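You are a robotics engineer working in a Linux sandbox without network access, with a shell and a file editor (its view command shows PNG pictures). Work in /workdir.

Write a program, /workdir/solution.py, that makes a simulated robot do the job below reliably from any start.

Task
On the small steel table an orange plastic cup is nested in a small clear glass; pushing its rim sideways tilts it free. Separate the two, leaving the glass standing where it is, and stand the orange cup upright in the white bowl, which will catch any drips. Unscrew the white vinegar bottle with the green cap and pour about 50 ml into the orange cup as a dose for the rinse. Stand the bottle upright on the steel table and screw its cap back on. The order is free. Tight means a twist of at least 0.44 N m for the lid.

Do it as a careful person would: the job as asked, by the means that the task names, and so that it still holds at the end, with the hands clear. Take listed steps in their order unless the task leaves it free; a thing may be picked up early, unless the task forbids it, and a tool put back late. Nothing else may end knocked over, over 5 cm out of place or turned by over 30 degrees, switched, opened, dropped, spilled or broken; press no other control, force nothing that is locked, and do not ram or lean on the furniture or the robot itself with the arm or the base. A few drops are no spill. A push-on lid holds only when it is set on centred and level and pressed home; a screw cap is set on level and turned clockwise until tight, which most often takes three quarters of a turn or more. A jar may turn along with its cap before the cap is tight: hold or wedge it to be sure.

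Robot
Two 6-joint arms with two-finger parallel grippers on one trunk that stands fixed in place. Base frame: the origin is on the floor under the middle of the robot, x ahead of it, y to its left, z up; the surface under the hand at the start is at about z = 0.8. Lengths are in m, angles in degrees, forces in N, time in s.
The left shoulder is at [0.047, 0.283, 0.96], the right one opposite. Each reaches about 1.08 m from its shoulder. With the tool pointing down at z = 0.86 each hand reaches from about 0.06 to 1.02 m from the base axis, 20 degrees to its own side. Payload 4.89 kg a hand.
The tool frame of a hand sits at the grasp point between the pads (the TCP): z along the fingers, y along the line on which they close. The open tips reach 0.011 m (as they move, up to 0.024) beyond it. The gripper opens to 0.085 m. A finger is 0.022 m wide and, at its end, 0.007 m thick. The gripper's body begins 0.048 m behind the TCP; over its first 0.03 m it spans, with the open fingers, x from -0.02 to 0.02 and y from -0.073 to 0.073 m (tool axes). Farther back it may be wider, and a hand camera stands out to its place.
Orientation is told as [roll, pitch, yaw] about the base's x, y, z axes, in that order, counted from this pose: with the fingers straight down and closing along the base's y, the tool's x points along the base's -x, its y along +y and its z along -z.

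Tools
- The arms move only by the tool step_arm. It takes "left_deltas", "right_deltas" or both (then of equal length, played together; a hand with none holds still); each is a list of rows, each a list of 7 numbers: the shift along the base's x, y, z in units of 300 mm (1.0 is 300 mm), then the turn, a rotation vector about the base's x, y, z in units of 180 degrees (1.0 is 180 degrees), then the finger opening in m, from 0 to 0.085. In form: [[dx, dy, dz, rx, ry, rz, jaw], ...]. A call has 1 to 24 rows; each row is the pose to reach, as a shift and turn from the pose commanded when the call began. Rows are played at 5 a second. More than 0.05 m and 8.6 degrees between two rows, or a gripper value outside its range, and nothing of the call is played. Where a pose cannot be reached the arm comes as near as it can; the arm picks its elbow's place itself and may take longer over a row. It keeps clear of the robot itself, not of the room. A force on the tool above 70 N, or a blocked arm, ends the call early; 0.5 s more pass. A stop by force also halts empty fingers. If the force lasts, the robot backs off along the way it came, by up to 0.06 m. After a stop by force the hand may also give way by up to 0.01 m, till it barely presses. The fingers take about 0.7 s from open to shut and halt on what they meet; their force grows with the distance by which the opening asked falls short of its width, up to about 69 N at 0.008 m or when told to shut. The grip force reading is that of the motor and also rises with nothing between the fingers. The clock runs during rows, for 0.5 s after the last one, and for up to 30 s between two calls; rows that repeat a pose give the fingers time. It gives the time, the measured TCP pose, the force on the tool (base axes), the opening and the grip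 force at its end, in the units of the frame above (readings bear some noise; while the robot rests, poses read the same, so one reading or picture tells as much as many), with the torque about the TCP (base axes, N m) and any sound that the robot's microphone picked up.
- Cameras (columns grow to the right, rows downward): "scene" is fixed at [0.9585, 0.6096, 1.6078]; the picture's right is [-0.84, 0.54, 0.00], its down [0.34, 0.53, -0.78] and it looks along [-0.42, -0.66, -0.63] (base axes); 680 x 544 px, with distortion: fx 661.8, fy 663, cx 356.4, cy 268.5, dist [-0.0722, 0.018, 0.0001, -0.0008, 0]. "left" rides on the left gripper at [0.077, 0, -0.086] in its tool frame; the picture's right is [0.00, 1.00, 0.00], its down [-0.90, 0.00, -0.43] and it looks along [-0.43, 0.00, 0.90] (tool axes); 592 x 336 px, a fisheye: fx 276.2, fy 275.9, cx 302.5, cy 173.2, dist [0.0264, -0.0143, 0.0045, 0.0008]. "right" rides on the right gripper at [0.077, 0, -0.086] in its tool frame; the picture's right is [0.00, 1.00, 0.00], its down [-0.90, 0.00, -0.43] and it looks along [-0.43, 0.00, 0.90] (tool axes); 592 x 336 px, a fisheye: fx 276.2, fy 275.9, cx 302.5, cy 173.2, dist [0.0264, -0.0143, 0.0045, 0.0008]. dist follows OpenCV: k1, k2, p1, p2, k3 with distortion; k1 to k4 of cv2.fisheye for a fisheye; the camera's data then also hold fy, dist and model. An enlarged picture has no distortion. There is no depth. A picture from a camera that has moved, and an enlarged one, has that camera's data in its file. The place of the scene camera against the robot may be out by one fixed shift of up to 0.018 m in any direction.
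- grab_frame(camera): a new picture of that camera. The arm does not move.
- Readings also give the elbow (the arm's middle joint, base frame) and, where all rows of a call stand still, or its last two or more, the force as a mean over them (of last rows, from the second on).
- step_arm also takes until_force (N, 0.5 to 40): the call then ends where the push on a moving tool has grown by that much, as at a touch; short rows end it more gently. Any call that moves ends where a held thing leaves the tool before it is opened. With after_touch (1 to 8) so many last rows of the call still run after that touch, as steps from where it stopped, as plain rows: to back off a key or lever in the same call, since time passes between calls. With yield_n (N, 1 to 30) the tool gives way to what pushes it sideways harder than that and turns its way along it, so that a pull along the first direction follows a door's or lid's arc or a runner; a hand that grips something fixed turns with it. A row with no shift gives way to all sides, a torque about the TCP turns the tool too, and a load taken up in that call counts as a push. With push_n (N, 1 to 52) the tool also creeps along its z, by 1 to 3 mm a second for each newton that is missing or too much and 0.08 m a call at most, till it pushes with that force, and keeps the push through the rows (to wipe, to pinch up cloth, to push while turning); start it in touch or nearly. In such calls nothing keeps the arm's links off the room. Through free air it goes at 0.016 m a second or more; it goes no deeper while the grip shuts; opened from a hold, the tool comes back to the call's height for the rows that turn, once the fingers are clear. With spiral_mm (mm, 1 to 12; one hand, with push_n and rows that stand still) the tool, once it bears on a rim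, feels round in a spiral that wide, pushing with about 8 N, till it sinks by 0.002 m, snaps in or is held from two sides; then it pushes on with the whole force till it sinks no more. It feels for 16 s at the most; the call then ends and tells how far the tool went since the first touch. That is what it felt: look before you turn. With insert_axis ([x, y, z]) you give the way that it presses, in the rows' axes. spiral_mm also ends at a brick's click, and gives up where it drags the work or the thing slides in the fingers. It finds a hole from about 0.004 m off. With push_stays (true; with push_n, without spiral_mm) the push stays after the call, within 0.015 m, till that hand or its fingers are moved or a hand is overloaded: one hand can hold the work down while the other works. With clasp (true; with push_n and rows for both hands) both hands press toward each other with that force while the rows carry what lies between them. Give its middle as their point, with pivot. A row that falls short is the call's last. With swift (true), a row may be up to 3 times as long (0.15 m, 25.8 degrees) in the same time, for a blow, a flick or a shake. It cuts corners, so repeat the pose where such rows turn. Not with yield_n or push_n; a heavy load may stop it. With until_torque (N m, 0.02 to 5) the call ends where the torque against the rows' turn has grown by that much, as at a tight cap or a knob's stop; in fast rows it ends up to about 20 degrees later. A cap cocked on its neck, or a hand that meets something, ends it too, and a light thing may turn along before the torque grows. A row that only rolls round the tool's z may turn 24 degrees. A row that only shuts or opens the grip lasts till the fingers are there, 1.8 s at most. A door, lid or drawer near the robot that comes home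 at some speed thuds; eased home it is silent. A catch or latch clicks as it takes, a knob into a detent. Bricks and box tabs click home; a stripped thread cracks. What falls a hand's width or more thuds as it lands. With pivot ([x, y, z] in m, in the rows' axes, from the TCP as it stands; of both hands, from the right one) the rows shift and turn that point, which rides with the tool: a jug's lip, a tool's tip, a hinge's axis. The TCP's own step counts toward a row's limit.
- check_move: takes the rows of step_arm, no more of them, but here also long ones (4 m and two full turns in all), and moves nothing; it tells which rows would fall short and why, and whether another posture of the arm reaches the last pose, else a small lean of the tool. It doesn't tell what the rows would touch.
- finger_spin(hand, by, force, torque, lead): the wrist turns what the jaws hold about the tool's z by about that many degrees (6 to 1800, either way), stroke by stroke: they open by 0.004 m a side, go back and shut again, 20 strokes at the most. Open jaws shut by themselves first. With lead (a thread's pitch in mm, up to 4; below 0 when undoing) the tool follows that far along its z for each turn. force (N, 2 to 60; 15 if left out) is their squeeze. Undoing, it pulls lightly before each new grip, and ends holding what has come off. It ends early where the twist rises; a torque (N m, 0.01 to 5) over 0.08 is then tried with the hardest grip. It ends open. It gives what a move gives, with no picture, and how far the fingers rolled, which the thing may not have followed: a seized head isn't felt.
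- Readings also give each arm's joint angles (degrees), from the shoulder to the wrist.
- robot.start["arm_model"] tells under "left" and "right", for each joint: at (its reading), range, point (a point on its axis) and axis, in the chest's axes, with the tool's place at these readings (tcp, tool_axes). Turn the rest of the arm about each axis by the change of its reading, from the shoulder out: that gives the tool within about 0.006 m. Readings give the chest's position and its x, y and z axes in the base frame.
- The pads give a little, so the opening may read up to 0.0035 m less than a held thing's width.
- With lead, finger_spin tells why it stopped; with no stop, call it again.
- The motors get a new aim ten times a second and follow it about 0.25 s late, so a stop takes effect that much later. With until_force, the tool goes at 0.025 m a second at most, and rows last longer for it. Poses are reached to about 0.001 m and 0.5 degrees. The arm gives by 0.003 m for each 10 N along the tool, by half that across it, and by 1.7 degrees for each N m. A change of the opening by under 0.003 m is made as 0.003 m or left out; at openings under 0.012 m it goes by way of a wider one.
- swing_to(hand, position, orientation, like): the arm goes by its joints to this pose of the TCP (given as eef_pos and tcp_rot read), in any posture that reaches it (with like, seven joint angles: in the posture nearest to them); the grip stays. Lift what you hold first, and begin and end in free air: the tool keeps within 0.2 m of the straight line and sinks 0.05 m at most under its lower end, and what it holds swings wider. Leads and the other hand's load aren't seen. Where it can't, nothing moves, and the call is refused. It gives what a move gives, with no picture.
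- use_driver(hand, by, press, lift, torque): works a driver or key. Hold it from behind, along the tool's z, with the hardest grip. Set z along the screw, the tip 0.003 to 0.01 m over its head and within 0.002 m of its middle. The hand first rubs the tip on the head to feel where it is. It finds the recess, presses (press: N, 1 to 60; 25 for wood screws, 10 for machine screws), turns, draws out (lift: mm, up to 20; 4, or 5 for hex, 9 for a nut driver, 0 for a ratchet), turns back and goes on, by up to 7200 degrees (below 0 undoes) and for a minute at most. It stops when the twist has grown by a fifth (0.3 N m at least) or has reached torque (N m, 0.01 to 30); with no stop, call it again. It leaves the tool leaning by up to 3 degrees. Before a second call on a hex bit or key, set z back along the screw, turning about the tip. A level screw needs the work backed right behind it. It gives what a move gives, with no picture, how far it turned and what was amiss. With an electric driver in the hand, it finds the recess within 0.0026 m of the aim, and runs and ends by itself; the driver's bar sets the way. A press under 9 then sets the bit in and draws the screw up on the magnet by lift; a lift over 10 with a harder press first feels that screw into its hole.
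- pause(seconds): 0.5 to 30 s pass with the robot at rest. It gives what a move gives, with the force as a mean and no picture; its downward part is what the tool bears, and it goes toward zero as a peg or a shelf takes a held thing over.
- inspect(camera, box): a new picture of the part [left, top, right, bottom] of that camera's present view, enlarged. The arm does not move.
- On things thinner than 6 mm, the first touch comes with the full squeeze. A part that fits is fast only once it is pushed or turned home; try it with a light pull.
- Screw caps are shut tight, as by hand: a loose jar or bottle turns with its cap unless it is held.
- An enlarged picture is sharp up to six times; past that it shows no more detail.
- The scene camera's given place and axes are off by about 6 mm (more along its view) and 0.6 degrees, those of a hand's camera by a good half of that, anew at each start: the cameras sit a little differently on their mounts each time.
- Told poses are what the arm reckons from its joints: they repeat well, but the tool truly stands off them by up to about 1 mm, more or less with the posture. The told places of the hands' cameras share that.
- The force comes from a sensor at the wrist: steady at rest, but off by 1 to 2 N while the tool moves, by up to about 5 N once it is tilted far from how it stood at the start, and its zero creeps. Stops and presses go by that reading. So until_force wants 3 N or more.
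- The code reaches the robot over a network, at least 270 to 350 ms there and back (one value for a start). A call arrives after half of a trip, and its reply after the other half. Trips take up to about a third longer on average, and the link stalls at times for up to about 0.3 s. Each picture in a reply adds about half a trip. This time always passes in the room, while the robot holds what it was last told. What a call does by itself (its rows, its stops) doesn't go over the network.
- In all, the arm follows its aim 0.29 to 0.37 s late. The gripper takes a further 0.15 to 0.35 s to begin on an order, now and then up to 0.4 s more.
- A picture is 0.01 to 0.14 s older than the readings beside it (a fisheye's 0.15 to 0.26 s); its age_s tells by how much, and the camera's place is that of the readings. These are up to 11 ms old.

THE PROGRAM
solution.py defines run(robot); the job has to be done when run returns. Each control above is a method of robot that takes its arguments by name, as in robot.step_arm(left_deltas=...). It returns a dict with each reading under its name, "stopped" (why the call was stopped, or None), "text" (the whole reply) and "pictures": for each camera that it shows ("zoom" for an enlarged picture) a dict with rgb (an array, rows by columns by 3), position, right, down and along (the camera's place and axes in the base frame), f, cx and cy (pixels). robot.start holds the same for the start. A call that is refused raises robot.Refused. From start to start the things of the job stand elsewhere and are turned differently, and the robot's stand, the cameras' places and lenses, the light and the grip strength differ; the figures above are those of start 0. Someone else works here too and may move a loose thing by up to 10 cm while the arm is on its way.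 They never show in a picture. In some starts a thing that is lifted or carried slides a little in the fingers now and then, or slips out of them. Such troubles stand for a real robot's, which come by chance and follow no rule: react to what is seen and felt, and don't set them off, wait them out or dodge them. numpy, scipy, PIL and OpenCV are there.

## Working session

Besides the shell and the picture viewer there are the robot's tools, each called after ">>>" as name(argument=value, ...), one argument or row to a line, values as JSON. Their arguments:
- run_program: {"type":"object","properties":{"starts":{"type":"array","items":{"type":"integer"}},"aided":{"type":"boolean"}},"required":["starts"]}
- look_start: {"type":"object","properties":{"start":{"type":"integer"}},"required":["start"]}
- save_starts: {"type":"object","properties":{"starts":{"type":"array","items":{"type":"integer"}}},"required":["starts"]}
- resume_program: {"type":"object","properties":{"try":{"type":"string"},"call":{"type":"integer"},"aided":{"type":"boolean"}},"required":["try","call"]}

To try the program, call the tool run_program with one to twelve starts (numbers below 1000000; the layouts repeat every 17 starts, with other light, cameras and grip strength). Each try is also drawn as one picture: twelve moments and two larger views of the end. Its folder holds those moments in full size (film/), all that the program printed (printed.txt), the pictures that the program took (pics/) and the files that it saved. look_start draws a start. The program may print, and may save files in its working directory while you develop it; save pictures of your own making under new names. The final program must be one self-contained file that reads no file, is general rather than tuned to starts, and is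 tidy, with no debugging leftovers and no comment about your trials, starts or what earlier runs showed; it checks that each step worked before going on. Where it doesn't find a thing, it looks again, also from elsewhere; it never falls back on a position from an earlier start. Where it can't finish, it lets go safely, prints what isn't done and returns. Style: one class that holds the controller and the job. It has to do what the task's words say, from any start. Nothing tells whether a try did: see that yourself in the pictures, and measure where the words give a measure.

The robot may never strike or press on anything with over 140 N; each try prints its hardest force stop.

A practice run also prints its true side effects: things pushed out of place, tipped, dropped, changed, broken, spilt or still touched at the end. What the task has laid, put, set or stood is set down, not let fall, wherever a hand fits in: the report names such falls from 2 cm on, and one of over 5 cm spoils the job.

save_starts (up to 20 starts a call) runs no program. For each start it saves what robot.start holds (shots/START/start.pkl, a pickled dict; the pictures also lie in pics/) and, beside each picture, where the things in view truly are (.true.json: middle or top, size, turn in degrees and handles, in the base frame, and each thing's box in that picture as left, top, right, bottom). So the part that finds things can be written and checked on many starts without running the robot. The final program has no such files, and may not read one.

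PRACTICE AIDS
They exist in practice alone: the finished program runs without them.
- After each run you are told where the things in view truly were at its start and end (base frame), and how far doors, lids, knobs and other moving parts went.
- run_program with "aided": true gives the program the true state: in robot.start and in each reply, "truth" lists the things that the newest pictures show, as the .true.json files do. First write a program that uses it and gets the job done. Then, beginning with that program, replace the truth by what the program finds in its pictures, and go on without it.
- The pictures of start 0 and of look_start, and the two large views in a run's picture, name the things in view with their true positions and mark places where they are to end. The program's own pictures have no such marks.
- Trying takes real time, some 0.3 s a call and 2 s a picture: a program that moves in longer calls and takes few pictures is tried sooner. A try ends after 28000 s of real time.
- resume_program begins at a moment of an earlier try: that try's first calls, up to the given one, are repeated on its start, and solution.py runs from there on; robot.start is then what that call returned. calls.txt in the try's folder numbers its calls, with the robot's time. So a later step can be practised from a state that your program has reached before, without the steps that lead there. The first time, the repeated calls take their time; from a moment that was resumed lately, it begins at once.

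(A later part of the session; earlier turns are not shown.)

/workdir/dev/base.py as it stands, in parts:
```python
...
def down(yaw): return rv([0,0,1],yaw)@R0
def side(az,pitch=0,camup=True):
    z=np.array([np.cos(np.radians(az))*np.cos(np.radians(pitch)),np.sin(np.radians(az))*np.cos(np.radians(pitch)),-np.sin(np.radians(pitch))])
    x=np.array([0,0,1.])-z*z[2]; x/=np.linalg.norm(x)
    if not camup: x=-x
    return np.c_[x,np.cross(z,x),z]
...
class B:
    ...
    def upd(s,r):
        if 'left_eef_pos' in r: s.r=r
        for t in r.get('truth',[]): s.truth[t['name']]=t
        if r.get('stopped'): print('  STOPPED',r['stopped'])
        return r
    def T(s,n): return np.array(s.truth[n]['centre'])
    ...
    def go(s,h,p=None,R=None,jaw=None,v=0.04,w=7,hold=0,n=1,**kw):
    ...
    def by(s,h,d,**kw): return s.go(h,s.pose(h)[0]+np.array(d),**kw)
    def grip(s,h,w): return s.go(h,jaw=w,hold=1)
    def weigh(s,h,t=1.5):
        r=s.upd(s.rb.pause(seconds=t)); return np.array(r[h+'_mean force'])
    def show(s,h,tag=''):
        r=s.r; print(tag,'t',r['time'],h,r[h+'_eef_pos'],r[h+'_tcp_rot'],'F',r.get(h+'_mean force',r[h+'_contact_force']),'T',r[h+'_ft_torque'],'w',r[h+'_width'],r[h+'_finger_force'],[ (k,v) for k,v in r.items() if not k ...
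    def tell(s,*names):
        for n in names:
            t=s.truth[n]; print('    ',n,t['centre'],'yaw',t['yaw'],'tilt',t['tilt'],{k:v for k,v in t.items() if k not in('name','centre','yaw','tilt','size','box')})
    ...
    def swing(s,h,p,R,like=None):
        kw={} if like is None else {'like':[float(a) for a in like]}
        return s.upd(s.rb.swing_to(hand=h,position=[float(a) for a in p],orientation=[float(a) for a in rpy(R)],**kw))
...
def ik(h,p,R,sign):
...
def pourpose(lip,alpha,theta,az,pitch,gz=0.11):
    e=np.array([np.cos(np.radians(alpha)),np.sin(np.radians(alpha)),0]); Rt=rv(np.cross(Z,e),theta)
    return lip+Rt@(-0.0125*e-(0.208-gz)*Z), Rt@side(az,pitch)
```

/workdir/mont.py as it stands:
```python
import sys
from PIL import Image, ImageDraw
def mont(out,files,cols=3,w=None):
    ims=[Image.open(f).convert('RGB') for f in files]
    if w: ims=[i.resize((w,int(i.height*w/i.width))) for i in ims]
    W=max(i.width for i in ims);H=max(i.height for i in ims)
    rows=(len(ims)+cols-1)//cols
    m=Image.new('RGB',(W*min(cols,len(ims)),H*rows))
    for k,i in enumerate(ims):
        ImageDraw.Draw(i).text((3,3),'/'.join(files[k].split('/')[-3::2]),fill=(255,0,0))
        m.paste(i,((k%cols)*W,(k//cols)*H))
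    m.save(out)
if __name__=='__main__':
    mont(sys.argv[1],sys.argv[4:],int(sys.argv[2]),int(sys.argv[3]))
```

```bash
cd /workdir; head -15 runs/005_start0/printed.txt; python3 mont.py m.png 4 500 $(ls runs/005_start0/pics/*.png | grep -v 000_ | tail -12)
```

```text
  STOPPED it has come off its thread and is still held
cap up t 106.7 right [0.5924, 0.0337, 1.0442] [-0.1, 0.0, -180.0] F [-0.86, -0.1, -0.73] T [-0.02, -0.09, 0.03] w 0.0347 68.7 []
lift t 115.7 left [0.5933, 0.0324, 0.9126] [-1.4, 84.9, 123.4] F [-5.98, 4.54, -1.52] T [0.07, 0.02, 0.3] w 0.0637 62.1 []
lift t 119.5 left [0.5932, 0.0322, 0.9155] [-1.4, 84.9, 123.4] F [-5.97, 3.92, -2.28] T [0.06, 0.0, 0.36] w 0.0637 62.3 []
lift t 123.4 left [0.5935, 0.0323, 0.9186] [-1.4, 84.9, 123.4] F [-5.83, 4.57, -2.02] T [0.02, -0.03, 0.29] w 0.0637 61.6 []
lift t 128.2 left [0.5931, 0.0325, 1.0085] [-1.4, 84.9, 123.4] F [-5.39, 3.8, -2.8] T [-0.06, -0.07, 0.29] w 0.0637 62.4 []
lift t 130.5 left [0.5931, 0.0325, 1.0085] [-1.4, 84.9, 123.4] F [-5.42, 3.81, -2.82] T [-0.06, -0.08, 0.3] w 0.0637 61.7 []
pre t 136.0 left [0.4686, 0.188, 0.9913] [-1.0, 85.2, 144.0] F [-5.85, 3.24, -1.17] T [0.09, 0.1, 0.06] w 0.0633 61.3 []
45 t 141.7 left [0.4749, 0.2034, 0.9192] [-85.2, 45.0, 61.8] F [-6.02, 3.86, -0.97] T [0.02, 0.24, -0.05] w 0.0633 61.7 []
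55 t 145.7 left [0.4803, 0.2101, 0.9065] [-86.2, 34.7, 61.5] F [-6.51, 3.98, -1.25] T [-0.03, 0.19, -0.02] w 0.0633 60.3 []
55 t 147.5 left [0.4803, 0.21, 0.9065] [-86.2, 34.8, 61.5] F [-6.52, 3.96, -1.27] T [-0.02, 0.2, 0.02] w 0.0633 61.1 []
60 t 150.8 left [0.4826, 0.2136, 0.9052] [-87.5, 30.0, 60.8] F [-5.73, 3.12, -1.29] T [-0.02, 0.21, 0.01] w 0.0633 61.1 []
60 t 152.7 left [0.4826, 0.2136, 0.9052] [-87.5, 30.0, 60.8] F [-5.76, 3.14, -1.3] T [-0.02, 0.21, 0.04] w 0.0633 61.1 []
64 t 155.9 left [0.4843, 0.2147, 0.9031] [-87.3, 25.8, 60.6] F [-6.01, 3.55, -0.82] T [-0.01, 0.26, 0.0] w 0.0633 60.9 []
64 t 157.8 left [0.4843, 0.2148, 0.9031] [-87.3, 25.8, 60.6] F [-5.98, 3.55, -0.81] T [-0.01, 0.26, -0.01] w 0.0633 60.6 []
```

View /workdir/m.png

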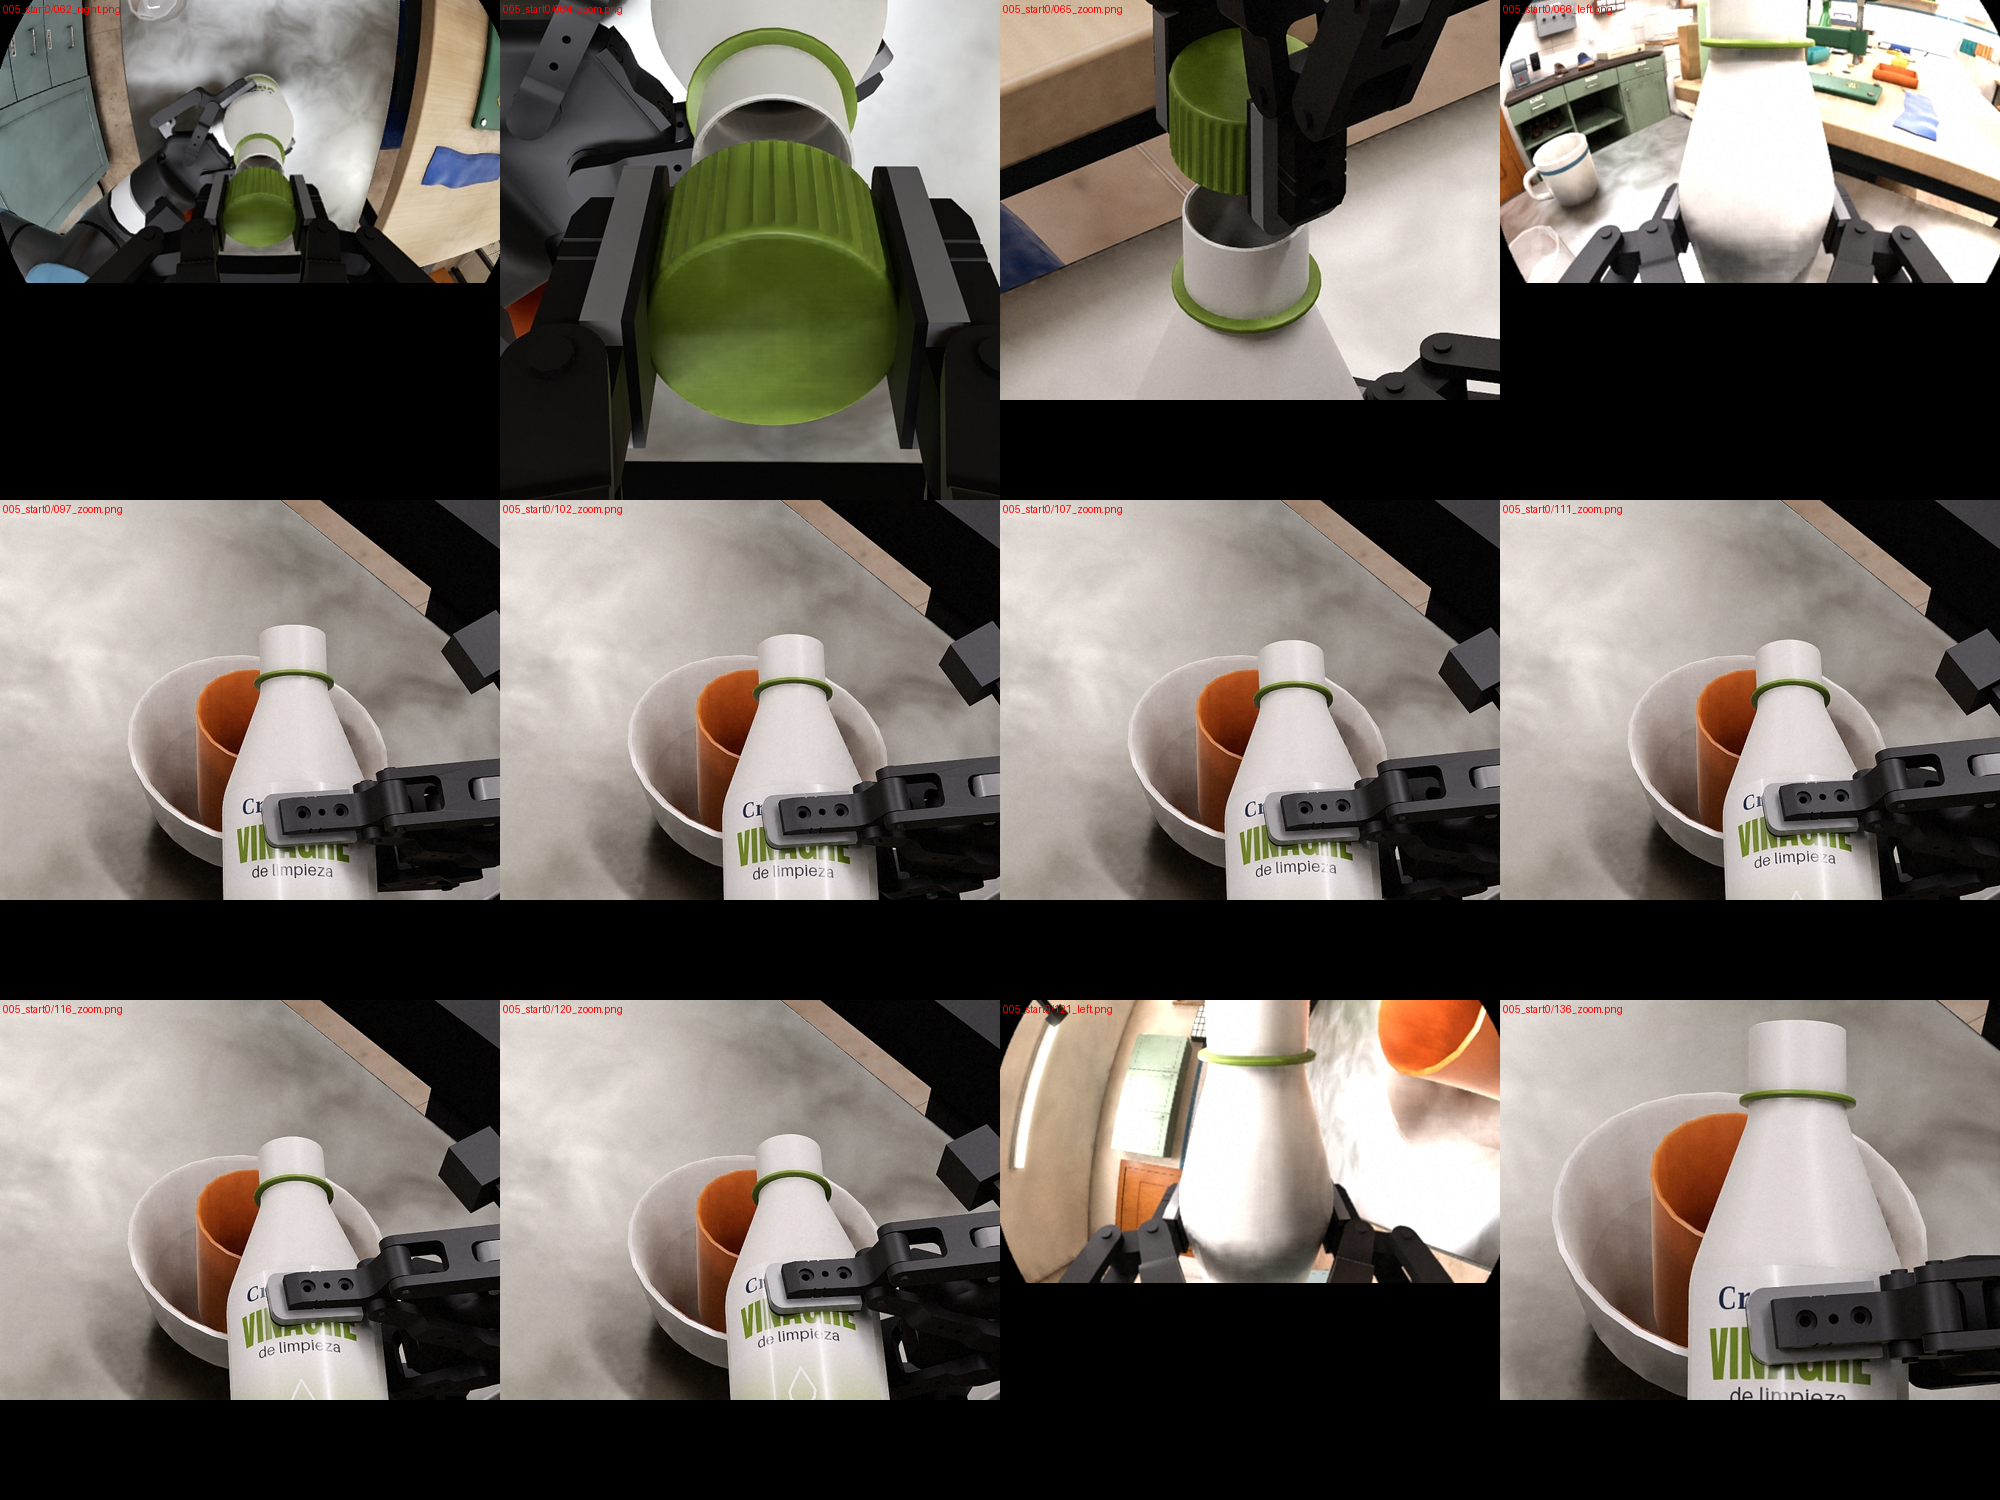

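```bash
cd /workdir; grep -n -E " 18[3-6]\.| 20[5-8]\." runs/005_start0/calls.txt; cat > dev/e4.py <<'E'
def run(robot):
    b=B(robot); CUP='dosing cup'; BO='cleaning vinegar bottle'
    w=np.array([0.426,0.132,0.874]); lip=w+[0,0,0.04]+0.008*np.array([0.57,0.82,0])
    print(b.r['right_joint angles'])
    R=down(45); p=w+[-0.02,-0.06,0.13]
    q=ik('right',p,R,1); print(q)
    b.by('right',[-0.05,-0.1,0.0]); b.swing('right',p+[0,-0.1,0.1],R,q); b.go('right',p,R); b.show('right')
    h='left'
    def to(th,**k):
        p,R=pourpose(lip+[0,0,max(0,(72-th)*0.002)],-125,th,-35,5); b.go(h,p,R,v=0.01,w=2,**k)
    for i in range(5):
        to(72); b.weigh(h,1); b.show(h,'72'); to(78); b.weigh(h,1); b.show(h,'78')
    c=robot.grab_frame(camera='right')['pictures']['right']
    d=w-c['position']; a=np.array([d@c['right'],d@c['down']]); an=np.arctan2(np.linalg.norm(a),d@c['along']); u,v=np.array([c['cx'],c['cy']])+c['f']*an*a/np.linalg.norm(a)
    box=[int(u-70),int(v-70),int(u+70),int(v+70)]
    robot.inspect(camera='right',box=box)
    for th in(81,83,85,87,89,91,93):
        to(th); f=[b.r['left_contact_force'][2]]; t=[b.r['time']]
        for k in range(6):
            f.append(b.weigh(h,0.5)[2]); t.append(b.r['time'])
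        print(th,np.array(f),np.array(t)-t[0])
        robot.inspect(camera='right',box=box)
        if f[-1]-f[1]>0.2: break
    to(75); b.upd(robot.inspect(camera='right',box=box)); b.tell(CUP,BO)
E
cat dev/base.py dev/e4.py > solution.py
```

```text
94:94 183.2 s pause
95:95 185.0 s pause
96:96 185.3 s inspect
97:97 185.8 s grab_frame
108:108 205.4 s pause
109:109 207.2 s pause
110:110 207.5 s inspect
```

>>> resume_program(
  try="005_start0",
  call=109,
  aided=true,
)

```text
start 0: the program ran to its end; ended at 302 s after 67 calls; force stops 0; side effects: open vinegar tipped; open vinegar is still touched; open vinegar/cap is still touched; picture: runs/006_start0/film.png
truly, at the start (base frame, m): dosing cup middle [0.74, 0.16, 0.843], turned 90.0 degrees; breakfast bowl middle [0.426, 0.132, 0.827], turned -150.0 degrees; cleaning vinegar bottle middle [0.593, 0.033, 0.904], turned 105.0 degrees; ware table top [0.6, 0.03, 0.8], turned 90.0 degrees; lid middle [0.593, 0.033, 1.0], turned 105.0 degrees; stud press lever middle [0.599, -0.38, 1.089], turned to -0.0 degrees (shut 0.0, open 19.0); press ram middle [0.64, -0.38, 0.991], slid to -0.0 (shut 0.0, open 0.042); small glass middle [0.74, 0.16, 0.825], turned 90.0 degrees; apron strap middle [0.498, -0.375, 0.862], its own corners [[0.536, -0.509, 0.861], [0.544, -0.249, 0.861], [0.473, -0.243, 0.861], [0.464, -0.501, 0.862]], 100% lying open
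truly, at the end (base frame, m): dosing cup middle [0.426, 0.132, 0.839], turned 90.0 degrees; breakfast bowl middle [0.426, 0.132, 0.827], turned -150.0 degrees; cleaning vinegar bottle middle [0.491, 0.227, 0.898], turned 139.0 degrees; ware table top [0.6, 0.03, 0.8], turned 90.0 degrees; lid middle [0.405, 0.072, 1.001], turned -32.0 degrees; small glass middle [0.74, 0.16, 0.825], turned 90.0 degrees; breakfast cup middle [0.86, 0.095, 0.838], turned 90.0 degrees
truly, parts that move: stud press lever turns from 0 (shut) to 19 (open) degrees: -0 at the start, -0 to -0 on the way, -0 at the end; press ram slides from 0 (shut) to 42 (open) mm: -0 at the start, -0 to -0 on the way, -0 at the end
[27.5, 18.8, 0.0, 67.6, 86.4, 90.3, -175.1]
[ 42.0106  15.5981   0.      92.7424 108.3405  90.      -2.9894]
 t 214.4 right [0.4049, 0.0718, 1.0048] [0.0, 0.0, 44.9] F [-0.9, -0.4, -0.1] T [0.04, -0.14, 0.04] w 0.0347 68.2 []
72 t 218.9 left [0.486, 0.2184, 0.8956] [-88.2, 18.1, 60.5] F [-6.67, 3.53, -1.01] T [0.03, 0.29, 0.05] w 0.0633 61.1 []
78 t 222.4 left [0.4875, 0.2188, 0.9063] [-88.9, 11.9, 59.9] F [-5.81, 3.93, -1.13] T [0.0, 0.24, -0.09] w 0.0633 61.1 []
72 t 226.0 left [0.4856, 0.2182, 0.8953] [-88.5, 18.1, 60.3] F [-5.89, 3.39, -0.84] T [0.04, 0.29, -0.01] w 0.0633 60.5 []
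78 t 229.5 left [0.487, 0.2194, 0.9059] [-88.8, 11.9, 60.3] F [-5.69, 4.06, -1.29] T [0.02, 0.26, -0.12] w 0.0633 60.9 []
72 t 233.0 left [0.4864, 0.2182, 0.8959] [-88.4, 17.8, 60.2] F [-5.99, 3.48, -0.49] T [0.05, 0.34, 0.03] w 0.0633 60.4 []
78 t 236.4 left [0.4866, 0.2188, 0.9057] [-89.0, 12.1, 60.0] F [-6.22, 3.97, -1.38] T [0.01, 0.22, -0.08] w 0.0633 61.5 []
72 t 239.7 left [0.4866, 0.2187, 0.8959] [-88.7, 17.6, 60.1] F [-5.99, 3.42, -1.36] T [-0.01, 0.23, -0.03] w 0.0633 60.7 []
78 t 243.0 left [0.4868, 0.219, 0.9057] [-88.9, 12.2, 60.0] F [-5.77, 4.16, -1.87] T [-0.02, 0.18, -0.14] w 0.0633 60.9 []
72 t 246.3 left [0.4864, 0.2179, 0.8953] [-88.6, 17.9, 60.5] F [-6.48, 3.97, -1.32] T [-0.02, 0.22, -0.03] w 0.0633 60.8 []
78 t 249.7 left [0.4868, 0.2191, 0.9064] [-88.8, 11.7, 60.1] F [-6.59, 4.24, -1.03] T [0.02, 0.24, -0.05] w 0.0633 61.2 []
81 [-2.1  -1.94 -1.94 -1.93 -1.93 -1.9  -1.91] [0.  1.3 2.7 4.  5.4 6.7 8. ]
83 [-1.6  -1.73 -1.68 -1.67 -1.69 -1.71 -1.68] [0.  1.4 2.7 4.1 5.4 6.7 8.1]
85 [-1.2  -1.05 -1.09 -1.08 -1.09 -1.1  -1.06] [0.  1.3 2.7 4.  5.3 6.7 8. ]
87 [-0.9  -0.85 -0.87 -0.86 -0.86 -0.86 -0.87] [0.  1.3 2.7 4.  5.3 6.7 8. ]
89 [-0.5  -0.43 -0.31 -0.26 -0.22 -0.14 -0.12] [0.  1.4 2.7 4.  5.3 6.7 8. ]
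     dosing cup [0.426, 0.132, 0.839] yaw 90.0 tilt 0 {'foot_top_z': [0.804, 0.874]}
     cleaning vinegar bottle [0.491, 0.227, 0.898] yaw 139.0 tilt 75 {'foot_top_z': [0.833, 0.963]}
```

```bash
cd /workdir; python3 mont.py m.png 4 500 $(ls runs/006_start0/pics/*.png | grep -v 000_ | tail -8); tail -3 runs/006_start0/calls.txt
```

```text
174 299.4 s inspect
175 301.9 s step_arm
176 302.2 s inspect
```

View /workdir/m.png

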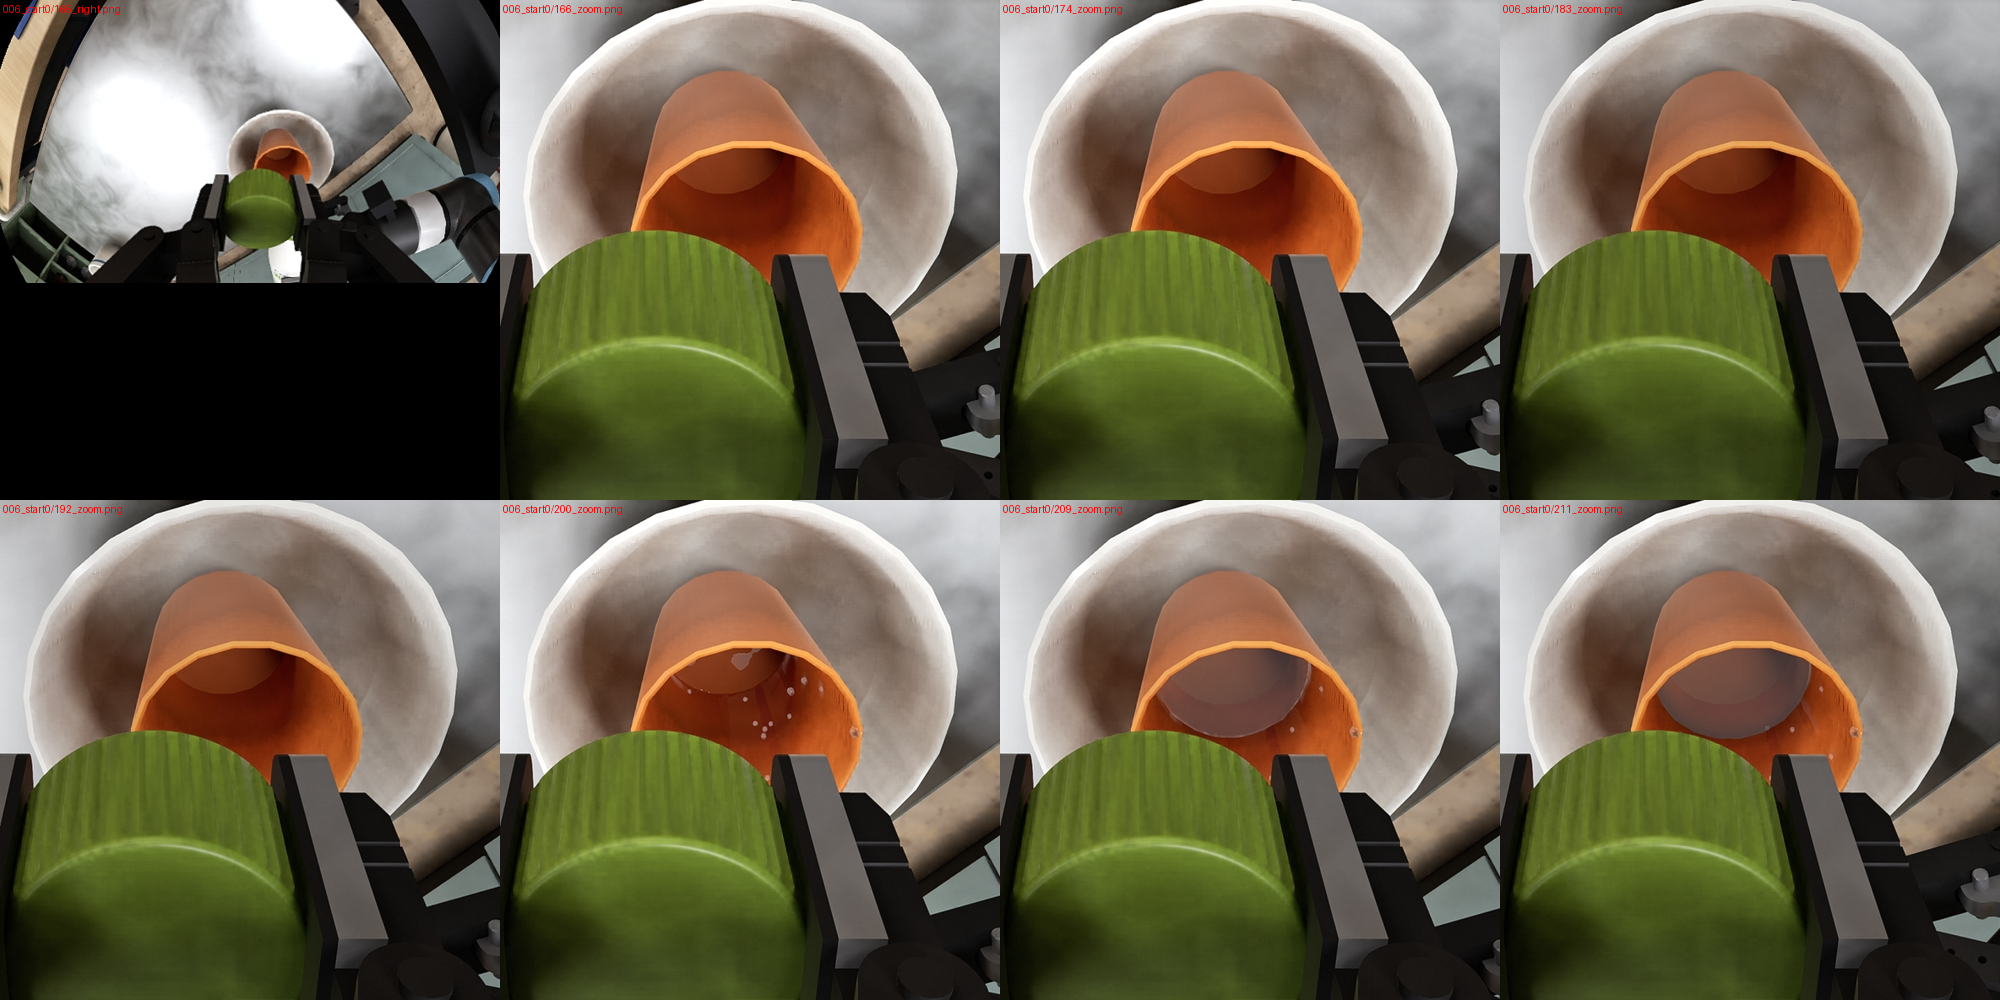

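```bash
cd /workdir; cat > dev/e5.py <<'E'
def run(robot):
    b=B(robot); CUP='dosing cup'; BO='cleaning vinegar bottle'
    w=np.array([0.426,0.132,0.874]); lip=w+[0,0,0.04]+0.008*np.array([0.57,0.82,0]); o=np.array([0.593,0.033,0.91])
    b.by('right',[0,-0.1,0.1]); b.by('right',[0,-0.08,0.05])
    h='left'
    p,R=pourpose(lip+[0,0,0.06],-125,45,-35,5); b.go(h,p,R,v=0.02,w=4)
    p,R=pourpose(lip+[0.03,0.04,0.19],-125,0,-35,5); b.go(h,p,R,v=0.02,w=4)
    R=side(-55,5); b.go(h,o+[0,0,0.1],R,v=0.02,w=4); b.go(h,o+[0,0,0.008],R,v=0.02,hold=2); b.weigh(h,0.5); b.show(h,'above')
    b.go(h,o-[0,0,0.01],R,v=0.001,until_force=5); b.weigh(h,0.5); b.show(h,'down'); b.upd(robot.grab_frame(camera='left')); b.tell(BO)
    h='right'
    b.go(h,[o[0],o[1],1.15],down(0)); b.go(h,[o[0],o[1],1.04],down(0),hold=2); r=robot.inspect(camera='right',box=[220,150,380,310]); print([t for t in r['truth'] if t['name'] in(BO,'lid')])
    for off in(0,0.0015,0.003,0.0045):
        b.go(h,[o[0],o[1]+off,1.033],down(0),hold=2); b.weigh(h,0.5); b.show(h,f'off {off}')
        b.go(h,[o[0],o[1]+off,1.0],down(0),v=0.0015,until_force=5); b.weigh(h,0.5); b.show(h,f'off {off}'); b.show('left')
        r=robot.inspect(camera='scene',box=[320,260,370,330]); print([(t['centre'],t['tilt']) for t in r['truth'] if t['name'] in(BO,'lid')])
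        b.by(h,[0,0,0.02],v=0.005)
    b.go(h,[o[0],o[1],1.033],down(0),hold=2)
    b.go(h,[o[0],o[1],1.0],down(0),v=0.0015,until_force=5); b.weigh(h,0.5); b.show(h,'seat')
    r=b.upd(robot.finger_spin(hand='right',by=720,force=30,lead=3,torque=0.7)); b.show(h,'spin'); b.show('left')
    r=robot.inspect(camera='scene',box=[320,260,370,330]); print([(t['centre'],t['yaw'],t['tilt']) for t in r['truth'] if t['name'] in(BO,'lid')])
    robot.grab_frame(camera='left')
E
cat dev/base.py dev/e5.py > solution.py
```

```text
(no output)
```

>>> resume_program(
  try="006_start0",
  call=175,
  aided=true,
)

```text
start 0: the program ran to its end; ended at 394 s after 43 calls; force stops 0; side effects: open vinegar is still touched; picture: runs/007_start0/film.png
truly, at the start (base frame, m): dosing cup middle [0.74, 0.16, 0.843], turned 90.0 degrees; breakfast bowl middle [0.426, 0.132, 0.827], turned -150.0 degrees; cleaning vinegar bottle middle [0.593, 0.033, 0.904], turned 105.0 degrees; ware table top [0.6, 0.03, 0.8], turned 90.0 degrees; lid middle [0.593, 0.033, 1.0], turned 105.0 degrees; stud press lever middle [0.599, -0.38, 1.089], turned to -0.0 degrees (shut 0.0, open 19.0); press ram middle [0.64, -0.38, 0.991], slid to -0.0 (shut 0.0, open 0.042); small glass middle [0.74, 0.16, 0.825], turned 90.0 degrees; apron strap middle [0.498, -0.375, 0.862], its own corners [[0.536, -0.509, 0.861], [0.544, -0.249, 0.861], [0.473, -0.243, 0.861], [0.464, -0.501, 0.862]], 100% lying open
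truly, at the end (base frame, m): dosing cup middle [0.426, 0.132, 0.839], turned 90.0 degrees; breakfast bowl middle [0.426, 0.132, 0.827], turned -150.0 degrees; cleaning vinegar bottle middle [0.591, 0.037, 0.905], turned 110.0 degrees; ware table top [0.6, 0.03, 0.8], turned 90.0 degrees; small glass middle [0.74, 0.16, 0.825], turned 90.0 degrees; breakfast cup middle [0.86, 0.095, 0.838], turned 90.0 degrees; lid middle [0.817, -0.138, 0.811], turned -174.0 degrees; stud press lever middle [0.599, -0.38, 1.089], turned to -0.0 degrees (shut 0.0, open 19.0); press ram middle [0.64, -0.38, 0.991], slid to -0.0 (shut 0.0, open 0.042); apron strap middle [0.498, -0.375, 0.862], its own corners [[0.536, -0.509, 0.861], [0.544, -0.249, 0.861], [0.473, -0.243, 0.861], [0.464, -0.501, 0.862]], 100% lying open; softener bottle middle [0.89, -0.27, 0.989], turned -100.0 degrees; lid middle [0.89, -0.27, 1.11], turned -100.0 degrees
truly, parts that move: stud press lever turns from 0 (shut) to 19 (open) degrees: -0 at the start, -0 to -0 on the way, -0 at the end; press ram slides from 0 (shut) to 42 (open) mm: -0 at the start, -0 to -0 on the way, -0 at the end
 tool changed by as much as was asked; the commanded pose now lies on the row's line, as far along as the tool got
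off 0.0015 t 340.9 right [0.5938, 0.0349, 1.0316] [-0.3, -0.2, 0.0] F [-0.9, -0.46, -0.36] T [0.08, -0.13, 0.01] w 0.0347 68.4 []
 t 340.9 left [0.5934, 0.0327, 0.9146] [0.5, 84.8, 125.7] F [-5.77, 3.51, 1.38] T [0.14, 0.09, 0.41] w 0.0633 60.3 []
[([0.591, 0.036, 0.905], 2), ([0.594, 0.035, 1.031], 0), ([0.89, -0.27, 1.11], 0)]
off 0.003 t 346.1 right [0.5925, 0.0355, 1.0329] [0.0, 0.2, 0.0] F [-1.82, 0.24, -0.41] T [-0.02, -0.26, 0.01] w 0.0347 68.8 []
  STOPPED stopped in row 4 (right hand): the force on the tool changed by as much as was asked; the commanded pose now lies on the row's line, as far along as the tool got
off 0.003 t 349.1 right [0.5925, 0.0356, 1.0315] [0.0, 0.2, 0.0] F [-0.97, 0.34, -0.34] T [-0.08, -0.13, 0.02] w 0.0347 68.8 []
 t 349.1 left [0.5934, 0.0327, 0.9146] [0.5, 84.8, 125.7] F [-5.72, 3.48, 1.51] T [0.17, 0.1, 0.41] w 0.0633 59.9 []
[([0.591, 0.036, 0.905], 2), ([0.592, 0.036, 1.031], 1), ([0.89, -0.27, 1.11], 0)]
off 0.0045 t 354.3 right [0.5933, 0.0375, 1.0323] [0.1, -0.4, 0.0] F [-0.63, 0.2, 0.44] T [-0.05, -0.05, 0.05] w 0.0347 68.6 []
  STOPPED stopped in row 6 (right hand): the force on the tool changed by as much as was asked; the commanded pose now lies on the row's line, as far along as the tool got
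off 0.0045 t 357.6 right [0.5933, 0.0378, 1.0295] [0.2, -0.3, 0.0] F [-0.73, 0.65, -0.88] T [-0.09, -0.08, 0.01] w 0.0347 68.6 []
 t 357.6 left [0.5934, 0.0326, 0.9146] [0.1, 84.7, 125.3] F [-5.88, 3.42, 2.02] T [0.29, 0.15, 0.41] w 0.0633 60.2 []
[([0.591, 0.036, 0.905], 2), ([0.593, 0.038, 1.029], 0), ([0.89, -0.27, 1.11], 0)]
  STOPPED stopped in row 5 (right hand): the force on the tool changed by as much as was asked; the commanded pose now lies on the row's line, as far along as the tool got
seat t 364.7 right [0.5933, 0.0333, 1.0316] [0.0, 0.4, 0.0] F [-1.23, 0.29, 0.72] T [-0.08, -0.18, 0.03] w 0.0347 68.8 []
  STOPPED the grip shut on nothing
spin t 392.6 right [0.5923, 0.0321, 1.0335] [0.4, 0.0, 59.4] F [-0.64, -0.14, 0.61] T [0.0, -0.14, 0.02] w 0.0 55.3 [('heard', 'thud'), ('fingers rolled', 120.0), ('strokes', 2)]
 t 392.6 left [0.5935, 0.0329, 0.9146] [0.2, 84.8, 125.4] F [-5.95, 4.2, -0.59] T [0.07, 0.03, 0.31] w 0.0633 60.2 [('heard', 'thud'), ('fingers rolled', 120.0), ('strokes', 2)]
[([0.591, 0.037, 0.905], 110.0, 2), ([0.817, -0.138, 0.811], -174.0, 180), ([0.89, -0.27, 1.11], -100.0, 0)]
```

```bash
cd /workdir; cut -c1-330 runs/007_start0/printed.txt | sed 's/\[(.stopped in row.*//' | grep -v STOPPED | head -24; python3 mont.py m.png 4 500 $(ls runs/007_start0/pics/*.png | grep -v 000_ | tail -8)
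```

```text
above t 317.7 left [0.5931, 0.0331, 0.9179] [0.3, 84.9, 125.5] F [-5.42, 3.55, -0.49] T [0.17, 0.1, 0.33] w 0.0633 60.3 []
down t 321.2 left [0.5935, 0.0326, 0.9146] [0.1, 84.8, 125.3] F [-5.42, 3.43, 2.13] T [0.24, 0.14, 0.35] w 0.0633 60.3 []
     cleaning vinegar bottle [0.591, 0.036, 0.905] yaw 110.0 tilt 2 {'foot_top_z': [0.799, 1.01]}
[{'name': 'cleaning vinegar bottle', 'centre': [0.591, 0.036, 0.905], 'size': [0.066, 0.066, 0.208], 'yaw': 110.0, 'tilt': 2, 'foot_top_z': [0.799, 1.01]}, {'name': 'lid', 'centre': [0.593, 0.033, 1.04], 'size': [0.036, 0.036, 0.022], 'yaw': -78.0, 'tilt': 1, 'foot_top_z': [1.029, 1.051]}, {'name': 'lid', 'centre': [0.89, -0.27,
off 0 t 329.4 right [0.5932, 0.0334, 1.0325] [0.0, 0.1, 0.1] F [-0.54, 0.0, 0.16] T [0.02, -0.06, 0.02] w 0.0347 68.9 []
off 0 t 332.4 right [0.5934, 0.0336, 1.0312] [0.2, 0.0, 0.0] F [-0.87, -0.3, 0.19] T [0.02, -0.1, 0.02] w 0.0347 69.5 []
 t 332.4 left [0.5934, 0.0327, 0.9146] [0.6, 84.8, 125.8] F [-5.55, 3.52, 1.36] T [0.15, 0.1, 0.38] w 0.0633 60.6 []
[([0.591, 0.036, 0.905], 2), ([0.593, 0.034, 1.031], 1), ([0.89, -0.27, 1.11], 0)]
off 0.0015 t 337.7 right [0.5935, 0.0345, 1.0336] [-0.1, -0.4, 0.0] F [-1.14, 0.8, -0.3] T [-0.11, -0.15, 0.01] w 0.0347 69.2 []
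off 0.0015 t 340.9 right [0.5938, 0.0349, 1.0316] [-0.3, -0.2, 0.0] F [-0.9, -0.46, -0.36] T [0.08, -0.13, 0.01] w 0.0347 68.4 []
 t 340.9 left [0.5934, 0.0327, 0.9146] [0.5, 84.8, 125.7] F [-5.77, 3.51, 1.38] T [0.14, 0.09, 0.41] w 0.0633 60.3 []
[([0.591, 0.036, 0.905], 2), ([0.594, 0.035, 1.031], 0), ([0.89, -0.27, 1.11], 0)]
off 0.003 t 346.1 right [0.5925, 0.0355, 1.0329] [0.0, 0.2, 0.0] F [-1.82, 0.24, -0.41] T [-0.02, -0.26, 0.01] w 0.0347 68.8 []
off 0.003 t 349.1 right [0.5925, 0.0356, 1.0315] [0.0, 0.2, 0.0] F [-0.97, 0.34, -0.34] T [-0.08, -0.13, 0.02] w 0.0347 68.8 []
 t 349.1 left [0.5934, 0.0327, 0.9146] [0.5, 84.8, 125.7] F [-5.72, 3.48, 1.51] T [0.17, 0.1, 0.41] w 0.0633 59.9 []
[([0.591, 0.036, 0.905], 2), ([0.592, 0.036, 1.031], 1), ([0.89, -0.27, 1.11], 0)]
off 0.0045 t 354.3 right [0.5933, 0.0375, 1.0323] [0.1, -0.4, 0.0] F [-0.63, 0.2, 0.44] T [-0.05, -0.05, 0.05] w 0.0347 68.6 []
off 0.0045 t 357.6 right [0.5933, 0.0378, 1.0295] [0.2, -0.3, 0.0] F [-0.73, 0.65, -0.88] T [-0.09, -0.08, 0.01] w 0.0347 68.6 []
 t 357.6 left [0.5934, 0.0326, 0.9146] [0.1, 84.7, 125.3] F [-5.88, 3.42, 2.02] T [0.29, 0.15, 0.41] w 0.0633 60.2 []
[([0.591, 0.036, 0.905], 2), ([0.593, 0.038, 1.029], 0), ([0.89, -0.27, 1.11], 0)]
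seat t 364.7 right [0.5933, 0.0333, 1.0316] [0.0, 0.4, 0.0] F [-1.23, 0.29, 0.72] T [-0.08, -0.18, 0.03] w 0.0347 68.8 []
spin t 392.6 right [0.5923, 0.0321, 1.0335] [0.4, 0.0, 59.4] F [-0.64, -0.14, 0.61] T [0.0, -0.14, 0.02] w 0.0 55.3 [('heard', 'thud'), ('fingers rolled', 120.0), ('strokes', 2)]
 t 392.6 left [0.5935, 0.0329, 0.9146] [0.2, 84.8, 125.4] F [-5.95, 4.2, -0.59] T [0.07, 0.03, 0.31] w 0.0633 60.2 [('heard', 'thud'), ('fingers rolled', 120.0), ('strokes', 2)]
[([0.591, 0.037, 0.905], 110.0, 2), ([0.817, -0.138, 0.811], -174.0, 180), ([0.89, -0.27, 1.11], -100.0, 0)]
```

View /workdir/m.png

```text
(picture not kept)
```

```bash
cd /workdir; sed -n 176,190p runs/007_start0/calls.txt | tr '\n' ';'; cat > dev/e5.py <<'E'
def run(robot):
    b=B(robot); CUP='dosing cup'; BO='cleaning vinegar bottle'
    def tr():
        r=b.upd(robot.inspect(camera='scene',box=[320,260,370,330])); print('     ',[(t['centre'],t['yaw'],t['tilt']) for t in r['truth'] if t['name'] in(BO,'lid') and t['centre'][1]>-0.2])
    h='left'; tr()
    b.grip(h,0.066); b.grip(h,0.075); tr(); o=b.T(BO)
    b.go(h,[o[0],o[1],0.91],side(-55,5),hold=2); b.grip(h,0.058); b.show(h); tr(); o=b.T(BO)
    h='right'
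    b.go(h,[o[0],o[1],1.15],down(0)); b.go(h,[o[0],o[1],1.04],down(0),hold=2); b.show(h); tr()
    for off in(0,0.0015,0.003,0.0045):
        b.go(h,[o[0],o[1]+off,1.026],down(0),hold=2)
        b.go(h,[o[0],o[1]+off,0.995],down(0),v=0.0015,until_force=6); b.weigh(h,0.5); b.show(h,f'off {off}'); tr()
        b.by(h,[0,0,0.022],v=0.005); b.show(h,'up')
    b.go(h,[o[0],o[1],1.026],down(0),hold=2)
    b.go(h,[o[0],o[1],0.995],down(0),v=0.0015,until_force=6); b.weigh(h,0.5); b.show(h,'seat'); tr()
    b.grip(h,0.05); tr(); b.go(h,[o[0],o[1],1.012],down(0),hold=2); b.weigh('left',0.5); b.show('left')
    r=b.upd(robot.finger_spin(hand='right',by=720,force=30,lead=3,torque=0.7)); b.show(h,'spin'); b.show('left'); tr()
    robot.grab_frame(camera='left')
E
sed -i "s/if r.get('stopped'): print('  STOPPED',r\['stopped'\])/if r.get('stopped'): print('  STOPPED',r['stopped'].split(';')[0][:130])/; s/and k not in('text'/and not k.startswith('stopped') and k not in('text'/" dev/base.py; cat dev/base.py dev/e5.py > solution.py
```

```text
176 303.6 s step_arm;177 305.1 s step_arm;178 307.6 s step_arm;179 310.9 s step_arm;180 314.0 s step_arm;181 316.4 s step_arm;182 317.7 s pause;183 319.9 s step_arm;184 321.2 s pause;185 321.5 s grab_frame;186 324.2 s step_arm;187 326.1 s step_arm;188 326.4 s inspect;189 328.1 s step_arm;190 329.4 s pause;
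```

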